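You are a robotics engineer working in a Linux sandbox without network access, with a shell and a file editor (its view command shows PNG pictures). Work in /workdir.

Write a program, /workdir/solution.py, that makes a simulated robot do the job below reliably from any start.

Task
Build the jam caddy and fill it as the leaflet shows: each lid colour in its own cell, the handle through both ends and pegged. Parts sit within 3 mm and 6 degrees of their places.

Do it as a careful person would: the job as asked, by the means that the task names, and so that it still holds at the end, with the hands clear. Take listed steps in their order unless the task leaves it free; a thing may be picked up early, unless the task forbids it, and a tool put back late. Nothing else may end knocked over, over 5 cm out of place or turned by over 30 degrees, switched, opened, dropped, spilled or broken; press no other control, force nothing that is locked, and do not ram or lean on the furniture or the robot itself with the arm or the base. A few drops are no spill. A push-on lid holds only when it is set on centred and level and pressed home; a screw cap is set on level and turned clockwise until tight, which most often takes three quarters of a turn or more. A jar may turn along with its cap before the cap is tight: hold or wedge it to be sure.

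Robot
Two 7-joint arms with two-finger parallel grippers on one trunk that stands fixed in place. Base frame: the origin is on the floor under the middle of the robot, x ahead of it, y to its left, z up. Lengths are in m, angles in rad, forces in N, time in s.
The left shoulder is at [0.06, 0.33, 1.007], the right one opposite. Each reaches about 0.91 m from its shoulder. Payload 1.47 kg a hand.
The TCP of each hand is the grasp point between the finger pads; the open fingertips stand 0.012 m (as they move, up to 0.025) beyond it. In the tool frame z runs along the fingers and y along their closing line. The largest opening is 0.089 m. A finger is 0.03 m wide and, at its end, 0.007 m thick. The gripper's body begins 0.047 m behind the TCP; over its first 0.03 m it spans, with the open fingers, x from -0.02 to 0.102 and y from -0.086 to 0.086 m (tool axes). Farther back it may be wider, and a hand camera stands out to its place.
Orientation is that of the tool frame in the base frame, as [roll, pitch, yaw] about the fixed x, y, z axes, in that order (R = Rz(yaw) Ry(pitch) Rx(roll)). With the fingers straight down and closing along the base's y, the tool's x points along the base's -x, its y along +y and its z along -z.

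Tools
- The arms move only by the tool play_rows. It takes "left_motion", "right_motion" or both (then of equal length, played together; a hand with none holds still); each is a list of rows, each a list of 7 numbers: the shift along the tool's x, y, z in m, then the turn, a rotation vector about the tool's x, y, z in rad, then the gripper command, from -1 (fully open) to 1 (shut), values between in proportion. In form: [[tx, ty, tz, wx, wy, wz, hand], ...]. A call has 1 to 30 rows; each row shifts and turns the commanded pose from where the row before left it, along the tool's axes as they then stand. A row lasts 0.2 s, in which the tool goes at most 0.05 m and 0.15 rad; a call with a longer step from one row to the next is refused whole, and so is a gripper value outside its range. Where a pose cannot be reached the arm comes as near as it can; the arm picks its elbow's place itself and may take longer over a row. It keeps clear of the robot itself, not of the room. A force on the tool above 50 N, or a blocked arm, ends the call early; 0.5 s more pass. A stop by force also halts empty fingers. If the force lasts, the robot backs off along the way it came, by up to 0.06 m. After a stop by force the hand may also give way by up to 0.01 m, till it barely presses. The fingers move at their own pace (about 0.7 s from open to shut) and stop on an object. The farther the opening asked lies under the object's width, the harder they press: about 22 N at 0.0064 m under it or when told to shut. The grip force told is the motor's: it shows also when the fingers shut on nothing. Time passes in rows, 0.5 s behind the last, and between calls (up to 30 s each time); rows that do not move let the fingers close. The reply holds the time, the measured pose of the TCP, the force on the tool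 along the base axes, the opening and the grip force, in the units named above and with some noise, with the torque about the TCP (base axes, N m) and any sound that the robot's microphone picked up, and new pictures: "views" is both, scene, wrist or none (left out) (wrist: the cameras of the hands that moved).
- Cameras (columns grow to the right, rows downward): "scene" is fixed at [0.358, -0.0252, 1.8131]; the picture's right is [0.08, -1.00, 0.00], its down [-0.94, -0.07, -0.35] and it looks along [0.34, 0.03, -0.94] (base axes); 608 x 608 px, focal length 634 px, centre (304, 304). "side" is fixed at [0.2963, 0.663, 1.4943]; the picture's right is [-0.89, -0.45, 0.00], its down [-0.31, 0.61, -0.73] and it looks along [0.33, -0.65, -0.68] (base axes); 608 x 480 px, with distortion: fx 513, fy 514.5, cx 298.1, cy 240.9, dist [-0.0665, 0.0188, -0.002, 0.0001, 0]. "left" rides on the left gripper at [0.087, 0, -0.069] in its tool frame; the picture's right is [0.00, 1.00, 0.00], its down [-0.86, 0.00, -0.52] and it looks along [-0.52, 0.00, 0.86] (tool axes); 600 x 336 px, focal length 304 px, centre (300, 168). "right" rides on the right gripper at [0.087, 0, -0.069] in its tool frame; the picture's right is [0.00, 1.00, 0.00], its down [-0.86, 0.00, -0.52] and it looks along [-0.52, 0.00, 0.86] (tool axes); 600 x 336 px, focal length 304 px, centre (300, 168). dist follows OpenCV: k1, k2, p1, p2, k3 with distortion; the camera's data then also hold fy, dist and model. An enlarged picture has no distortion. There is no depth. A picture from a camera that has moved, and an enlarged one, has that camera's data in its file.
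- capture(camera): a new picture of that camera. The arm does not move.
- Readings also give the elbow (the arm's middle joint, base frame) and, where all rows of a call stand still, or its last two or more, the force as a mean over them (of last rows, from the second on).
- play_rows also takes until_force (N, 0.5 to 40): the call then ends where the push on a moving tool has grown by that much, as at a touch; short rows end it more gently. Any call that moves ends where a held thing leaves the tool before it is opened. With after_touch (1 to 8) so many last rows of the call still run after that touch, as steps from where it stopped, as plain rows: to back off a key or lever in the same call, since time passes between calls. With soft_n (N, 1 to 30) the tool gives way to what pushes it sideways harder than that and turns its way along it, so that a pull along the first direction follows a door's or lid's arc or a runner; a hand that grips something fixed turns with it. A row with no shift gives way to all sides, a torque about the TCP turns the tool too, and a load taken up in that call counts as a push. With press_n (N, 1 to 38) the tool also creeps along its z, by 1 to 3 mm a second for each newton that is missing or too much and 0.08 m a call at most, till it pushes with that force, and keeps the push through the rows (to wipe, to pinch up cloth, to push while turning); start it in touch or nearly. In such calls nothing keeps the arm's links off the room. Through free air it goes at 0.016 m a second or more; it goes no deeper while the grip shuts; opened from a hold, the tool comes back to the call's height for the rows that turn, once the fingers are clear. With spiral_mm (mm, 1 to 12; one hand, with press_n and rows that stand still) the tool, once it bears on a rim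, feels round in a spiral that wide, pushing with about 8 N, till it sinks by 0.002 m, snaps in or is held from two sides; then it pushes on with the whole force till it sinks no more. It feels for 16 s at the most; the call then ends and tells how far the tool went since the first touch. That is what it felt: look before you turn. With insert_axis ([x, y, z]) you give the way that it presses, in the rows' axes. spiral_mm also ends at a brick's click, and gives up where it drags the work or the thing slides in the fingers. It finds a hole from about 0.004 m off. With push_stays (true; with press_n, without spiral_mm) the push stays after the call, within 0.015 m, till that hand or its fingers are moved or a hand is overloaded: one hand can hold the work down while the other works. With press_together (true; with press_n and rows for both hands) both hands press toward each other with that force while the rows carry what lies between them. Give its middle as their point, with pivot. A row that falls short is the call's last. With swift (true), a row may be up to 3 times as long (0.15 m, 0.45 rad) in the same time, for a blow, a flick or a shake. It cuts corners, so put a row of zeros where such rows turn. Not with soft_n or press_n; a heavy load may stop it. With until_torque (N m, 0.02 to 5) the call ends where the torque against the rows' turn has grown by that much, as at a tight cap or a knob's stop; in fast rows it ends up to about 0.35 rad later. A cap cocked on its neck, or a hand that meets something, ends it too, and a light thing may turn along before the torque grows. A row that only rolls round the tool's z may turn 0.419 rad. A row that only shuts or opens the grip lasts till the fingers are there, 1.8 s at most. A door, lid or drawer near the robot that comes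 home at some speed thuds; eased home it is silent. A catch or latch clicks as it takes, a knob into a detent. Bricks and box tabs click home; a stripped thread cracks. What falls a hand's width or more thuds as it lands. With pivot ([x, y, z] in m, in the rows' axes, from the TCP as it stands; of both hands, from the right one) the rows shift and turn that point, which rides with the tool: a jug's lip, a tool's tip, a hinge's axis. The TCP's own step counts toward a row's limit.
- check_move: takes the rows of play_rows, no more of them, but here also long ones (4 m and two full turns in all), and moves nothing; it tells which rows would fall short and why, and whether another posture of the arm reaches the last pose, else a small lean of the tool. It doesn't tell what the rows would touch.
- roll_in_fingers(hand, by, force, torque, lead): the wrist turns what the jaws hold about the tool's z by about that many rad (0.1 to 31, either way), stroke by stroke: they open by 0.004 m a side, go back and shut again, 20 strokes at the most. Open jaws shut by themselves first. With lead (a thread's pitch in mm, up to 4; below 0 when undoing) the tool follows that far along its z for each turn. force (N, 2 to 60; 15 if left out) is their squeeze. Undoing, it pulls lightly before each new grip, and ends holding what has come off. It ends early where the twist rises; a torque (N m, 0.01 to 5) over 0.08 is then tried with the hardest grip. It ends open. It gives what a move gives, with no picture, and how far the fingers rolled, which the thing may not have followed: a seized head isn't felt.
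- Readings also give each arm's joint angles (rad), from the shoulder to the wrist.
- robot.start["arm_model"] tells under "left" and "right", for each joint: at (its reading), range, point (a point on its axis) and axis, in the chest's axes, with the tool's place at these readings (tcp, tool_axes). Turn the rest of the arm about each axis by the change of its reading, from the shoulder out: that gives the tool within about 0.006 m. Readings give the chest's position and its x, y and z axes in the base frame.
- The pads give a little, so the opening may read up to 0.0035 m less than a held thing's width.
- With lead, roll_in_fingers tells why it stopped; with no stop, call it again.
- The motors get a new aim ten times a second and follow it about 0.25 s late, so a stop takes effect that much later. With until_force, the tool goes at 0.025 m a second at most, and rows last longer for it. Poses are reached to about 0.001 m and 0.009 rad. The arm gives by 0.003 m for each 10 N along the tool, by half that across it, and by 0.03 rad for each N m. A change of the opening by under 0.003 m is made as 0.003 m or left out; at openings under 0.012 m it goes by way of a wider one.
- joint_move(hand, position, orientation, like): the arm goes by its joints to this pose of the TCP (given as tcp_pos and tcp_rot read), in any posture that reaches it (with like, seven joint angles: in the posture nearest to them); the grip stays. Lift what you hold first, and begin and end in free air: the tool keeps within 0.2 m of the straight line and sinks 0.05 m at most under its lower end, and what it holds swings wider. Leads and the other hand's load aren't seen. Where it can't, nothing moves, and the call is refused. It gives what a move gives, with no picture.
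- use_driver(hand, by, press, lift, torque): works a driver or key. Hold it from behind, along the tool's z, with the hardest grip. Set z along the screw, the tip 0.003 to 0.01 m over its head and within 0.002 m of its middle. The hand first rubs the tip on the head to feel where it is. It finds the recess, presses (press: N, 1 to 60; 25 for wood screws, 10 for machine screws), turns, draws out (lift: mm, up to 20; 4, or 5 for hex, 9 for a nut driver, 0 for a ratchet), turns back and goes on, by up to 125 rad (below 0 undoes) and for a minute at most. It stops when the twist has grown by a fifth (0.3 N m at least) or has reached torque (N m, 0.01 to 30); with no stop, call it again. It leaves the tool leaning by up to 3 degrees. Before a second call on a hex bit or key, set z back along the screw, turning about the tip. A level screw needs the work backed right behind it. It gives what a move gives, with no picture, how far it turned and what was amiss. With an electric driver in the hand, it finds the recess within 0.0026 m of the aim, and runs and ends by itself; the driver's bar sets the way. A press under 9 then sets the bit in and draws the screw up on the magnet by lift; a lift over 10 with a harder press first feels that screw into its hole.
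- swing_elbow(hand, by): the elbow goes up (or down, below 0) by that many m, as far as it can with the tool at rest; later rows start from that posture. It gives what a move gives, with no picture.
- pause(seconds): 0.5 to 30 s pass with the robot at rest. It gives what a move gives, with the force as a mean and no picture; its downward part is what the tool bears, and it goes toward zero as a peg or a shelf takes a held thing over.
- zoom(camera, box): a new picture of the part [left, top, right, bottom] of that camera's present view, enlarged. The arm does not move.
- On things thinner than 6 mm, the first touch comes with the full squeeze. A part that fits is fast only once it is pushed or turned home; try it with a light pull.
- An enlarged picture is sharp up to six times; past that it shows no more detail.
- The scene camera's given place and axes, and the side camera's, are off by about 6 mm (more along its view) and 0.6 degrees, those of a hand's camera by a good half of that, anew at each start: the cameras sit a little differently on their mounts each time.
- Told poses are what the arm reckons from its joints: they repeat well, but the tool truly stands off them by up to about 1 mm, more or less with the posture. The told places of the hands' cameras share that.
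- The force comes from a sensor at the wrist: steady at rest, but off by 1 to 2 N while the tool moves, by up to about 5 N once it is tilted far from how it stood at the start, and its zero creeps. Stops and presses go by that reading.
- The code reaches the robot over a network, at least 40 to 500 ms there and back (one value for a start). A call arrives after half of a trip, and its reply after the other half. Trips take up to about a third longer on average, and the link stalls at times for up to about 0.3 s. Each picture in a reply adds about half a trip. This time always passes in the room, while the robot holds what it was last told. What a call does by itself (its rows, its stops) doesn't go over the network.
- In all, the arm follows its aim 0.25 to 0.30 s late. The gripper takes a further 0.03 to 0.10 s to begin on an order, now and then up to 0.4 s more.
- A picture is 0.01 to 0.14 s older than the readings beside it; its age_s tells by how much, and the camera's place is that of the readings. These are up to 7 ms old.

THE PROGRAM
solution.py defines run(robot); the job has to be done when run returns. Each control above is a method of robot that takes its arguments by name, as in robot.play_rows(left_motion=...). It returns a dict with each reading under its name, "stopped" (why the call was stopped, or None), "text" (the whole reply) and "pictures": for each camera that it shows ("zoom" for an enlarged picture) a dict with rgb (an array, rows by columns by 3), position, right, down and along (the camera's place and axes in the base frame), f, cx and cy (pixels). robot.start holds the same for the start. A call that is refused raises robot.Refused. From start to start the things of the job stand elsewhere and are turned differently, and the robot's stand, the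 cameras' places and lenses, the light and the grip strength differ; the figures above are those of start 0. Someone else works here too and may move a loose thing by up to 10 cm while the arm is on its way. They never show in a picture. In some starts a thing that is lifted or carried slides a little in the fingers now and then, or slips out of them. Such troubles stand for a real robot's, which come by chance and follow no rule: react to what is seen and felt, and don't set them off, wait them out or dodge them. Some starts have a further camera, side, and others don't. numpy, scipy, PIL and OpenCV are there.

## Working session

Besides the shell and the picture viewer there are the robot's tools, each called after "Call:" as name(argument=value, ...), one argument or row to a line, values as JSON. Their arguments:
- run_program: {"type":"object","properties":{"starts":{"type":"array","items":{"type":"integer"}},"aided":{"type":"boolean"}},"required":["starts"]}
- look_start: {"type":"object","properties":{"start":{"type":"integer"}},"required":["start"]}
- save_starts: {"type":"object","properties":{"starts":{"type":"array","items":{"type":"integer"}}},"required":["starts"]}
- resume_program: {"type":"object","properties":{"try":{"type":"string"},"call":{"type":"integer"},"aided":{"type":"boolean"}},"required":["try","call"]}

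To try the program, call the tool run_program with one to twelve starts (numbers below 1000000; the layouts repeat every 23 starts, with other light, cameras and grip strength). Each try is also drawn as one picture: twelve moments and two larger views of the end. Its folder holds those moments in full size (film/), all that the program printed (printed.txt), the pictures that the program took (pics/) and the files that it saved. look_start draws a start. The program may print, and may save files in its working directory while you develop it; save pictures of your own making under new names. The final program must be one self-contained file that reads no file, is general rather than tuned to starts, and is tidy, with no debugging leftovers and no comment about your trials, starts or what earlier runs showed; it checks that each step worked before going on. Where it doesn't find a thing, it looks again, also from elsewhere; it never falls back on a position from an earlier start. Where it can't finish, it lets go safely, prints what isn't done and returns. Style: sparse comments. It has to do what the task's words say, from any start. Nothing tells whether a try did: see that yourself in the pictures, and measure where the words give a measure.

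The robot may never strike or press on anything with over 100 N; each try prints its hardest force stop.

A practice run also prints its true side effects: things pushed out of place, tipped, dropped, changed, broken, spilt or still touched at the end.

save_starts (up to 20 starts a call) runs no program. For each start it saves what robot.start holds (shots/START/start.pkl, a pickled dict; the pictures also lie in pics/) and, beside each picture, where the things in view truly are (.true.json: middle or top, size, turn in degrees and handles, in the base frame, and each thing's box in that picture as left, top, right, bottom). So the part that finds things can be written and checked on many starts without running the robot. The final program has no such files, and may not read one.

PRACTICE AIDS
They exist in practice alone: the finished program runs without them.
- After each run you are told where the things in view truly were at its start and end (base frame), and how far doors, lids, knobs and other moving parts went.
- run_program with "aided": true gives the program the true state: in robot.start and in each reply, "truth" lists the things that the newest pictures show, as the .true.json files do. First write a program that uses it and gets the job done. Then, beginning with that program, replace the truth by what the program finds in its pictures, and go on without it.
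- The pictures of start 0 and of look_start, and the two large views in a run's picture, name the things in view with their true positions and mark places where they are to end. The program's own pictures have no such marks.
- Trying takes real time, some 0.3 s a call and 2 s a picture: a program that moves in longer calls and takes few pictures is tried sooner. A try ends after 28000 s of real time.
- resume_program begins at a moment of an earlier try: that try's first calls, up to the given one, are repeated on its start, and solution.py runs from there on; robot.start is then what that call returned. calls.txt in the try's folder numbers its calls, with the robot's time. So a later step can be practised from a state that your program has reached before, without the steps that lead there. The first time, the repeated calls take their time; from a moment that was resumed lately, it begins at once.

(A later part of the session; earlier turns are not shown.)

```bash
cd /workdir && sed -n 1,460p src/5_job.py
```

```text
# ---------------------------------------------------------------- grasps

# Width between the pads, then the choices: fingertip height, offset along the thing, lean of the hand.
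GRASPS = {
    "slat": (6.8, (15,), (0,), (25, 20, 15, 30)),
    "long divider": (11.8, (15,), (0, -8), (20, 15, 25)),
    "short divider": (5.8, (15,), (31, 27, 35), (20, 15, 25)),
    "jar": (45.0, (43, 46, 48), (0,), (10, 0, 20)),
    "handle": (16.0, (-2, 2), (95,), (10, 0, 20)),
    "peg": (14.0, (24, 26), (0, 6, 11), (20, 10, 15)),
}
TOP, FLANK, BOTTOM = 0, 1, 2


def grasp(width, height, offset, lean):
    """The tool's pose in the axes of a thing that it pinches across x."""
    height += 15.5 * np.sin(np.radians(abs(lean)))
    return shift(0, offset, height) @ tool(90, lean) @ shift(z=-tip_reach(width))


def grasps(kind, side):
    """The width and the tool's pose, in the thing's axes, of each grasp from that side of it."""
    if side == TOP:
        width, *choices = GRASPS[kind]
        return [(width, grasp(width, *choice)) for choice in itertools.product(*choices)]
    if kind in ROUND:
        width, height, depth = (46.0, 19, 10) if kind == "jar" else (6.0, 1, 3)
        return [(width, shift(z=height) @ tool(90, s * 90 + lean) @ shift(z=depth - tip_reach(width)))
                for lean in (0, 12, -12) for s in BOTH if side == FLANK]
    thick, length, high = np.ptp(SHAPES[kind].corners, axis=0)
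    width, depth = (high, thick) if side == FLANK else (thick, high)
    return [(width, shift(z=high / 2) @ turn(y=s * 90 * side) @ grasp(width, max(1 - depth / 2, -8), offset, lean))
            for offset in (length / 2 - 17, 17 - length / 2, 0) for lean in (0, 10) for s in BOTH]


def spins(kind):
    """The turns that leave a thing looking the same."""
    return [turn(z=a) for a in range(0, 360, 15 if kind in ROUND else 180)]


def cheapest(options):
    return min(options, key=lambda option: option[0], default=(np.inf,))


def cramped(room):
    return (max(0, 5 - room) / 1.6) ** 2


# ---------------------------------------------------------------- the job

# Heights over its goal: where a thing is aimed from, and where it meets a rim.
RIMS = {"slat": (42, 38), "long divider": (42, 38), "short divider": (38, 34), "jar": (44, 36), "peg": (34, 21)}
# How far short of its goal a thing is first let go.
SHORT = {"handle": (0, -18, 0), "peg": (0, 0, 10)}
NUDGES = ((1, 0), (-1, 0), (0, 1), (0, -1), (1, 1), (-1, -1), (-1, 1), (1, -1), (2, 0), (-2, 0), (0, 2), (0, -2))
# The six ranges over which a thing may have slid: in the fingers, and in the caddy.
SLIDES = {kind: (0, span(21, 1.5), span(14, 2), 0 if kind == "jar" else span(14, 2), 0, 0) for kind in GRASPS}
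PLAY = {"handle": (0, span(14, 1), 0, 0, 0, 0), "peg": (span(8, 2), span(8, 2), np.arange(0, 15, 1.5), 0, 0, 0)}
# The two directions in which the nudges go.
LEVEL, UPRIGHT = np.array([((1, 0, 0), (0, 1, 0)), ((1, 0, 0), (0, 0, 1))])
AHEAD, SIDEWAYS = np.array([((1, 0, 0), (0.5, 0, 0)), ((0, 1, 0), (0, 0.5, 0))])
TRAVEL_Z = BOARD_Z + PEAK + 25
WORKPLACE = (-180, 0, 0)
USELESS, IN_PLACE = 9.0, 4.0


class Job:
    def __init__(self, robot):
        self.rig = Rig(robot)
        self.hands = self.left, self.right = tuple(self.rig.hands.values())
        self.world, self.racks, self.parts, self.done = [], {}, [], []
        self.board = self.frame = None
        self.earlier = 3 * [None]

    def other(self, hand):
        return self.right if hand is self.left else self.left

    def nearest_hand(self, point):
        return self.left if point[1] > self.frame.pose[1, 3] else self.right

    def place(self, thing):
        if thing.parent is None:
            return thing.pose
        if isinstance(thing.parent, str):
            return self.rig.hands[thing.parent].pose @ thing.pose
        return self.place(thing.parent) @ thing.pose

    def attach(self, thing, parent):
        pose = self.place(thing)
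        thing.pose, thing.parent = inv(self.place(parent)) @ pose if parent else pose, parent

    def lose(self, thing):
        self.attach(thing, None)
        self.world.remove(thing)

    def misfit(self, thing):
        """How far a thing is from its goal, and the spin that brings its axes round to the goal's."""
        off = inv(self.place(thing.base) @ thing.goal) @ self.place(thing)
        spin = turn(z=-(heading(off) if thing.kind in ROUND else 180 * round(heading(off) / 180)))
        return apart(thing.shape, off @ spin, np.eye(4)), spin

    # ------------------------------------------------------------ planning

    def clearance(self, shape, T, thing=None):
        """The room round a shape at T. The board's height is well known, so it may come closer."""
        return min(gap(shape, T, SURROUNDINGS, self.board.pose),
                   *(gap(shape, T, o.shape, self.place(o)) + 3 * (o is self.board) for o in self.world if o is not thing))

    def strain(self, hand, T, opening, thing=None):
        """How awkward a pose of the hand is, by reach, wrist, slant, nearness to the wall and clearance."""
        spare, outward = hand.spare_reach(T), -apply(inv(self.board.pose) @ T, (0, 0, -WRIST_BACK))[1]
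        cost = sum(max(0, excess) ** 2 for excess in (
            (45 - spare) / 14, (14 - spare) / 2, (abs(hand.wrist_turn(T)) - 95) / 24,
            (abs(heading(T) % 360 - 180) - 140) / 8, (30 - hand.wrist_bend(T)) / 5, (134 - tilt(T)) / 3.5,
            (outward - 400) / 18))
        if cost < USELESS + 6:
            cost += cramped(self.clearance(hand_at(opening), T, thing))
        return cost

    def way_down(self, T, opening, thing):
        """What the freer way down to T adds to its strain, and whether that way is the slanting one."""
        def room(distance, slant=False):
            return self.clearance(hand_at(opening), withdrawn(T, distance, slant), thing)

        return min((max(0, cramped(min(room(d, slant) for d in range(15, 140, 15))) - cramped(room(0))) + slant / 2, slant)
                   for slant in (False, True))

    def easiest(self, picks, play, limit, thing=None):
        """The cheapest (cost, hand, width, tool) under the limit, with strain and way down counted in, and its slant."""
        best = (limit,)
        for cost, hand, width, T in sorted(picks, key=lambda pick: pick[0]):
            if cost < best[0]:
                cost += self.strain(hand, T, width + play, thing)
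            if cost < best[0]:
                detour, slant = self.way_down(T, width + play, thing)
                best = cheapest([best, (cost + detour, hand, width, T, slant)])
        return best

    def post(self, hand, thing):
        """Where the hand's camera sees the other hand set the thing in."""
        if thing.kind == "peg":
            end = apply(self.frame.pose, (0, thing.goal[1, 3], PEAK))
            return camera_at(end + (-30, 240 * hand.sign, 150), end - 20 * UP, -85 * hand.sign)
        aside = hand.sign * (70 if thing.kind == "short divider" else np.clip(1.4 * thing.goal[1, 3] * hand.sign, 0, 140))
        middle = self.frame.pose[:3, 3]
        return camera_at(middle + (-140, 210 * hand.sign + aside, 275), middle + (0, aside / 2, 60), -70 * hand.sign)

    def ending(self, hand, thing, width, H):
        """The strain of setting the thing in with this grasp, its goal spun to suit, and the tool there."""
        options, post = [], self.post(self.other(hand), thing)
        for goal in (thing.goal @ spin for spin in spins(thing.kind)):
            T = self.place(thing.base) @ shift(*SHORT.get(thing.kind, (0, 0, 0))) @ goal @ H
            cost = self.strain(hand, T, width + 8, thing)
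            if thing.kind == "handle" and (hand is self.left or (goal @ H)[1, 3] > -80):
                cost = np.inf
            if thing.kind == "peg":  # It can tip between the pads, so it is best watched along their closing line.
                cost += (3 - 3 * abs(T[1, 1])) ** 2
            if cost < USELESS:
                room = min(gap(hand_at(OPEN), raised(T, z), hand_at(OPEN), post) for z in (50, 110))
                cost += (max(0, 25 - room) / 8) ** 2
            options.append((cost, goal, T))
        return cheapest(options)

    def choose(self, thing):
        """Hand, width, tool, slant and thing in tool for the easiest pick, if possible one that suits the goal too."""
        hands = sorted(self.hands, key=lambda hand: -hand.sign * (thing.pose[1, 3] - self.frame.pose[1, 3]))
        rolls = (0,) if thing.kind in ROUND else (0, 5, -5)
        for (side, direct), hand in itertools.product(((TOP, 1), (TOP, 0), (FLANK, 0), (BOTTOM, 0)), hands):
            options = []
            for rank, (width, H) in enumerate(grasps(thing.kind, side)):
                end, _, liked = self.ending(hand, thing, width, H) if direct else (0, None, tool(180))
                if end < USELESS:
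                    tools = [(roll, thing.pose @ spin @ shift(z=6) @ turn(y=roll) @ shift(z=-6) @ H)
                             for spin in spins(thing.kind) for roll in rolls]
                    picks = [(abs(roll) / 4 + 1 - T[:3, 2] @ liked[:3, 2]
                              + abs(heading(T) % 360 - heading(liked) % 360) / 300, hand, width, T) for roll, T in tools]
                    cost, *pick = self.easiest(picks, 16, USELESS - 1, thing)
                    if pick:
                        options.append((max(cost, end) + 0.3 * min(cost, end) + 0.05 * rank, *pick, inv(H)))
                    if cheapest(options)[0] < 0.6:
                        break
            cost, *best = cheapest(options)
            if cost < USELESS + 2:
                return best
        return None

    def choose_anyhow(self, thing):
        """The same for any pinch from above, however askew or far off the thing lies."""
        x, y, _ = thing.pose[:3, 2 if thing.kind in ROUND else 1]
        axes = shift(*apply(thing.pose, thing.shape.middle)) @ turn(z=np.degrees(np.arctan2(-x, y)))
        options, skin = [], apply(inv(axes) @ thing.pose, thing.shape.skin)
        pitch, angle = (3, 15) if thing.kind == "peg" else (8, 90)
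        places = [(spin, offset) for spin in range(0, 360, angle)
                  for offset in span(apply(turn(z=-spin), skin)[:, 1].max() + 4, pitch)]
        for (spin, offset), roll, lean in itertools.product(places, (0, 15, -15), span(40, 20)):
            centre = turn(z=spin) @ shift(y=offset)
            near = apply(inv(centre), skin)
            near = near[np.abs(near[:, 1]) < 15]
            for height in np.arange(near[:, 2].min() + 1, near[:, 2].mean(), 5) if len(near) else ():
                tip = centre @ shift(z=height + 15.5 * np.sin(np.radians(abs(lean))) + abs(roll) / 3)
                tip = tip @ turn(y=roll) @ tool(90, lean)
                P = apply(inv(tip), skin)
                within = P[(np.abs(P[:, 0]) < 13) & (P[:, 2] < -2.5), 1]
                touched = P[(np.abs(P[:, 0]) < 18) & (P[:, 2] < 2), 1]
                if len(within) and np.ptp(touched) - 2 < np.ptp(within) < 65:
                    width, middle = np.ptp(within), (within.min() + within.max()) / 2
                    cost = (abs(offset) / 30 + (height - near[:, 2].min()) / 5 + (lean / 30) ** 2 + abs(roll) / 8
                            + min(spin % 180, -spin % 180) / 45 + 2 * (np.ptp(touched) - width) ** 2)
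                    options += [(cost + abs(aside) / 8, width, axes @ tip @ shift(0, middle + aside, -tip_reach(width)))
                                for aside in span(4, 4)]
        picks = [(cost + 3 * (hand is not self.nearest_hand(thing.home)), hand, width, T)
                 for cost, width, T in options for hand in self.hands]
        _, *pick = self.easiest(picks, 12, USELESS + 6)
        if not pick:
            raise Trouble(f"there is no way to take the {thing.name}")
        return *pick, inv(pick[2]) @ thing.pose

    def meeting(self, giver, thing):
        """Where the held thing is to be for the other hand to take it, and that hand's width and grasp."""
        taker, S, options = self.other(giver), inv(thing.pose), []
        middle = shift(self.frame.pose[0, 3], self.frame.pose[1, 3], TRAVEL_Z + 70)
        for side in (TOP, FLANK):
            for rank, (width, plain) in enumerate(grasps(thing.kind, side)):
                end = min(self.ending(taker, thing, width, plain)[0], 20) if side == TOP else 40
                end += rank * (thing.kind == "peg")
                for H in (spin @ plain for spin in spins(thing.kind)):
                    up = -S[:3, 2] - H[:3, 2]
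                    room = min(gap(hand_at(giver.opening + 12), S @ shift(z=-a), hand_at(width + 16), H @ shift(z=-b))
                               for a, b in ((0, 0), (0, 35), (35, 0))) if norm(up) > 1.1 else 0
                    if room > 3:
                        ahead = unit(np.cross(H[:3, 2] - S[:3, 2] + (S - H)[:3, 3] / 300, up)) * giver.sign
                        axes = np.eye(4)
                        axes[:3, :3] = ahead, np.cross(unit(up), ahead), unit(up)
                        for angle in span(45, 15):
                            M = middle @ turn(z=angle) @ axes @ shift(*-(S + H)[:3, 3] / 2)
                            cost = max(self.strain(h, M @ G, width, thing) for h, G in ((giver, S), (taker, H)))
                            if cost < USELESS:
                                options.append((cost + end + (angle / 25) ** 2 + 20 / room, M, width, H))
        return cheapest(options)[1:]

    # ------------------------------------------------------------ moving

    def on_own_side(self, hand, T):
        return hand.sign * (T[1, 3] - self.frame.pose[1, 3]) > 100

    def above(self, hand, T):
        body = [hand_at(0).corners, hand_at(OPEN).corners]
        if hand.load:
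            body.append(apply(hand.load.pose, hand.load.shape.corners))
        return hand.within_reach(raised(T, max(0.0, TRAVEL_Z - apply(T, np.vstack(body))[:, 2].min())))

    def roomy(self, hand, T):
        """Whether the hand can come down to T without feeling its way."""
        return tilt(T) > 148 and self.clearance(hand_at(hand.opening), T, hand.load) > 10

    def travel(self, hand, T):
        """Go to T over the top of everything."""
        hand.tuck()
        if apart(hand_at(0), hand.pose, T) < 25:
            hand.move(T)
        else:
            start, stride = self.above(hand, hand.aim), 30 if hand.load else 45
            across = [self.above(hand, S) for S in steps_between(start, self.above(hand, T), 0.9 * stride)]
            if self.roomy(hand, T) or across[-1][2, 3] < T[2, 3] + 5:
                hand.move(start, *across, T, stride=stride)
            elif hand.move(start, *across, stride=stride):
                hand.move(T, guard=8)
            hand.tuck()
        if norm((hand.pose - T)[:3, 3]) > 15:
            raise Trouble(f"the {hand.side} hand does not get where it is sent")
        hand.aim = shift(*(hand.pose - hand.aim)[:3, 3]) @ hand.aim

    def park(self, hand):
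        """Take the hand out of the way, and what it holds to a place over the board."""
        T = shift(400, 150 * hand.sign, 850) @ tool(180 - 90 * hand.sign)
        if hand.load:
            place = apply(self.board.pose, (-170, 230 * hand.sign, 0)) - hand.aim[:3, 3]
            self.travel(hand, self.above(hand, shift(*place) @ hand.aim))
        elif apart(hand_at(0), hand.pose, T) > 20:
            if hand.pose[0, 3] > 500 and abs(hand.joints[6]) < 2.3:
                self.travel(hand, self.above(hand, T))
            elif hand.pose[0, 3] > 500:
                hand.move(raised(hand.aim, max(0.0, 980 - hand.aim[2, 3])), guard=10)
                hand.repose(raised(T, 130))
            if not hand.repose(T):
                self.travel(hand, T)

    def watch(self, hand, thing):
        T = self.post(hand, thing)
        if apart(hand_at(0), hand.pose, T) > 20:
            self.travel(hand, T)

    # ------------------------------------------------------------ seeing

    def thirds(self):
        """Overlapping pictures of the table, with both hands out of them."""
        for hand in self.hands:
            self.park(hand)
        return [self.rig.look("scene", apply(self.board.pose, box(-280, 80, y - 260, y + 260, 0, 40)))
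                for y in span(260, 260)]

    def circle(self, hand, point, sides=4):
        """Pictures of a point from several sides."""
        views = []
        for yaw, lean, distance in ((90, 42, 270), (100, 0, 230), (180, 20, 200), (255, 10, 230))[:sides]:
            T = tool(yaw * hand.sign, lean)
            T = shift(*(point - apply(T @ HAND_CAMERA, (0, 0, distance)))) @ T
            T = self.above(hand, T)
            while gap(hand_at(OPEN), T, SURROUNDINGS, self.board.pose) < 25:
                T = shift(*(10 * unit(np.array([550, 0]) - T[:2, 3]))) @ T
            if hand.wrist_bend(T) > 12:
                self.travel(hand, T)
                views.append(self.rig.look(hand.side))
        return views

    def survey(self):
        """Find the board and the frame with the scene camera."""
        for hand in self.hands[::-1]:
            self.park(hand)
        self.rig.mounts["scene"].pose = np.eye(4)
        self.board = Thing("board", shift(790, 0, BOARD_Z), "cream")
        _, self.board.pose = match(self.rig.look("scene"), self.board, [], [self.board.pose], 150, span(8, 1), 3.0)[0]
        self.frame = Thing("frame", self.board.pose, "wood")
        self.world = [self.board, self.frame]
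        search(self.thirds(), self.frame, self.world)

    def find_parts(self):
        things, views = [Thing(kind, self.frame.pose, colour) for kind, colour in PARTS], self.thirds()
        for thing in things:
            if search(views, thing, self.world):
                self.world.append(thing)
        for thing in things:
            if thing not in self.world:
                self.locate(thing)
        self.racks = {t: Thing("holder", t.pose, shape=HOLDERS[t.kind]) for t in things if t.kind in HOLDERS}
        self.world += self.racks.values()
        self.earlier = views
        return sorted(things, key=lambda thing: thing.pose[0, 3])

    def read_leaflet(self):
        leaflet = apply(self.board.pose, box(50, 250, -250, 200, 0, 150))
        plan = read_plan(self.rig.look("scene", leaflet), self.board.pose)
        for y in (-100, 0):
            if not plan:
                eye, target = apply(self.board.pose, [(-110, y, 300), (110, y, 60)])
                self.travel(self.right, self.right.within_reach(camera_at(eye, target, 290)))
                plan = read_plan(self.rig.look("right"), self.board.pose)
        if not plan:
            raise Trouble("the leaflet cannot be read")
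        return plan

    def calibrate(self, hand, sides):
        """Find how the hand's camera sits, from views of the frame."""
        views = self.circle(hand, self.frame.pose[:3, 3] + 60 * UP, sides)
        self.park(hand)
        if not (views and register(views, self.frame, self.world)):
            raise Trouble("the frame does not match its pictures")

    def calibrate_scene(self):
        """Find how the scene camera sits, and correct what it showed of the board."""
        frame, mount = self.frame, self.rig.mounts["scene"]
        view = self.rig.look("scene", apply(frame.pose, 1.3 * frame.shape.corners))
        error = shift(*(frame.pose - scan([view], frame, self.world, span(45, 1.5), span(45, 1.5), 0, 0, 0, 0))[:3, 3])
        mount.pose, self.board.pose = inv(view.told) @ error @ view.pose, error @ self.board.pose
        if fit([view], [frame], self.world, {mount: SCENE_MOUNT}, COARSE)[frame][0] < 0.6:
            raise Trouble("the frame does not match its picture")

    def check_frame(self):
        """Find the frame again, and bring it back if it has been moved and its ends are free."""
        frame = self.frame
        view = self.rig.look("scene", apply(frame.pose, box(-180, 180, -210, 210, 0, PEAK)))
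        for reach, angle in ((12, 4), (110, 30)):
            start = scan([view], frame, self.world, span(reach, 2), span(reach, 2), 0, 0, 0, span(angle, 1.5))
            if settle([view], frame, self.world, [(frame.pose, FINE), (start, COARSE)], ON_BOARD)[0] > 0.55:
                if all(thing.kind != "handle" for thing in self.done):
                    self.draw_frame_near(20)
                return
        raise Trouble("the frame is not to be seen")

    def glance(self, hand, thing, *reaches):
        """Whether the hand's picture agrees with a loose thing being within one of these reaches of its place."""
        view = self.rig.look(hand.side)
        return hidden(view, thing, self.world) or any(sight(view, thing, self.world, reach) for reach in reaches)

    def behold(self, hand, thing):
        """Find a loose thing from over it, also if it has been moved."""
        if not self.glance(hand, thing, 30, 130):
            if thing is not self.frame:
                self.lose(thing)
            raise Trouble(f"the {thing.name} is not to be seen")

    def views_round(self, point, sides=4):
        hand = self.nearest_hand(point)
        self.park(self.other(hand))
        views = self.circle(hand, point, sides)
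        self.park(hand)
        return views

    def fell_home(self, thing):
        """Whether a thing that was lost just over its goal has dropped into it."""
        goal = self.place(thing.base) @ thing.goal
        if norm((goal - thing.pose)[:3, 3]) > 60:
            return False
        views = self.views_round(apply(goal, thing.shape.middle))
        share, tint = settle(views, thing, self.world, [(goal, FINE)], IN_CADDY)
        return share > 0.7 and tint > 0.4

    def lookouts(self, last):
        """Pictures to search, each with an earlier one if there is any: the scene camera's, then the hands'."""
        yield zip(self.thirds(), self.earlier)
        points = apply(self.board.pose, [(-110, y, 0) for y in (-330, -140, 140, 330)])
        for point in sorted(points, key=lambda point: norm(point - last)):
            yield [(view, None) for view in self.views_round(point, 2)]

    def locate(self, thing):
        """Search for a thing that has fallen or was not seen, however it lies."""
        last, tried = thing.pose, []
        if thing.base and self.fell_home(thing):
            return self.world.append(thing)
        for pictures in self.lookouts(last[:3, 3]):
            found = [stray for view, before in pictures for stray in strays(view, thing, self.world, before)]
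            for _, point, view, pixels in sorted(found, key=lambda stray: -stray[0])[:4]:
                if all(norm(point - other) > 30 for other in tried):
                    tried.append(point)
                    if recognise(self.views_round(point) + [view], thing, self.world, pixels):
                        return self.world.append(thing)
        thing.pose = last
        raise Trouble(f"the {thing.name} is not to be found")

    def recover(self, thing):
        """Find a lost thing, and any loose part that it has struck away."""
        views = self.thirds()
        for part in [part for part in self.parts if part in self.world and part.parent is None]:
            view = facing(views, part.pose)
            if not (hidden(view, part, self.world) or sight(view, part, self.world)):
                self.world.remove(part)
        self.locate(thing)
        for part in self.parts:
            if part not in self.world:
                with suppress(Trouble):
                    self.locate(part)

    def inspect(self, hand, thing):
        """Measure the frame and a thing held over it or set in it, with three cameras."""
        points = np.vstack([apply(self.place(t), t.shape.corners) for t in (thing, self.frame)])
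        views = [self.rig.look(hand.side, None if hand.load else points),
                 self.rig.look(self.other(hand).side, points), self.rig.look("scene", points)]
        free = {self.frame: (2, 2, 0.3, 0, 0, 1.5)}
        if thing.base is not self.frame:
            free[thing.base] = (0.5, 1, 0.5, 0.3, 1, 0.3) if thing.kind == "peg" else (0.5, 0.5, 0.1, 0, 0.5, 0.3)
        free[thing] = IN_CADDY if thing is not hand.load else HANGING if thing.kind == "jar" else IN_HAND
        nudges = dict(zip(views, (OWN_VIEW, FAR_VIEW, FAR_VIEW)))
        for t, spread in free.items():
            starts = [(scan(views, t, self.world, *PLAY[t.kind]), FINE)] if t.kind in PLAY else [(t.pose, COARSE)]
            if t is hand.load:
                starts = [(t.pose, COARSE), (scan(views, t, self.world, *SLIDES[t.kind]), FINE)]
            settle(views, t, self.world, [(t.pose, FINE), *starts], spread)
            if t is self.frame:
                fit(views, [t], self.world, {t: spread} | nudges)
        tally = fit(views, list(free), self.world, free | nudges)
```

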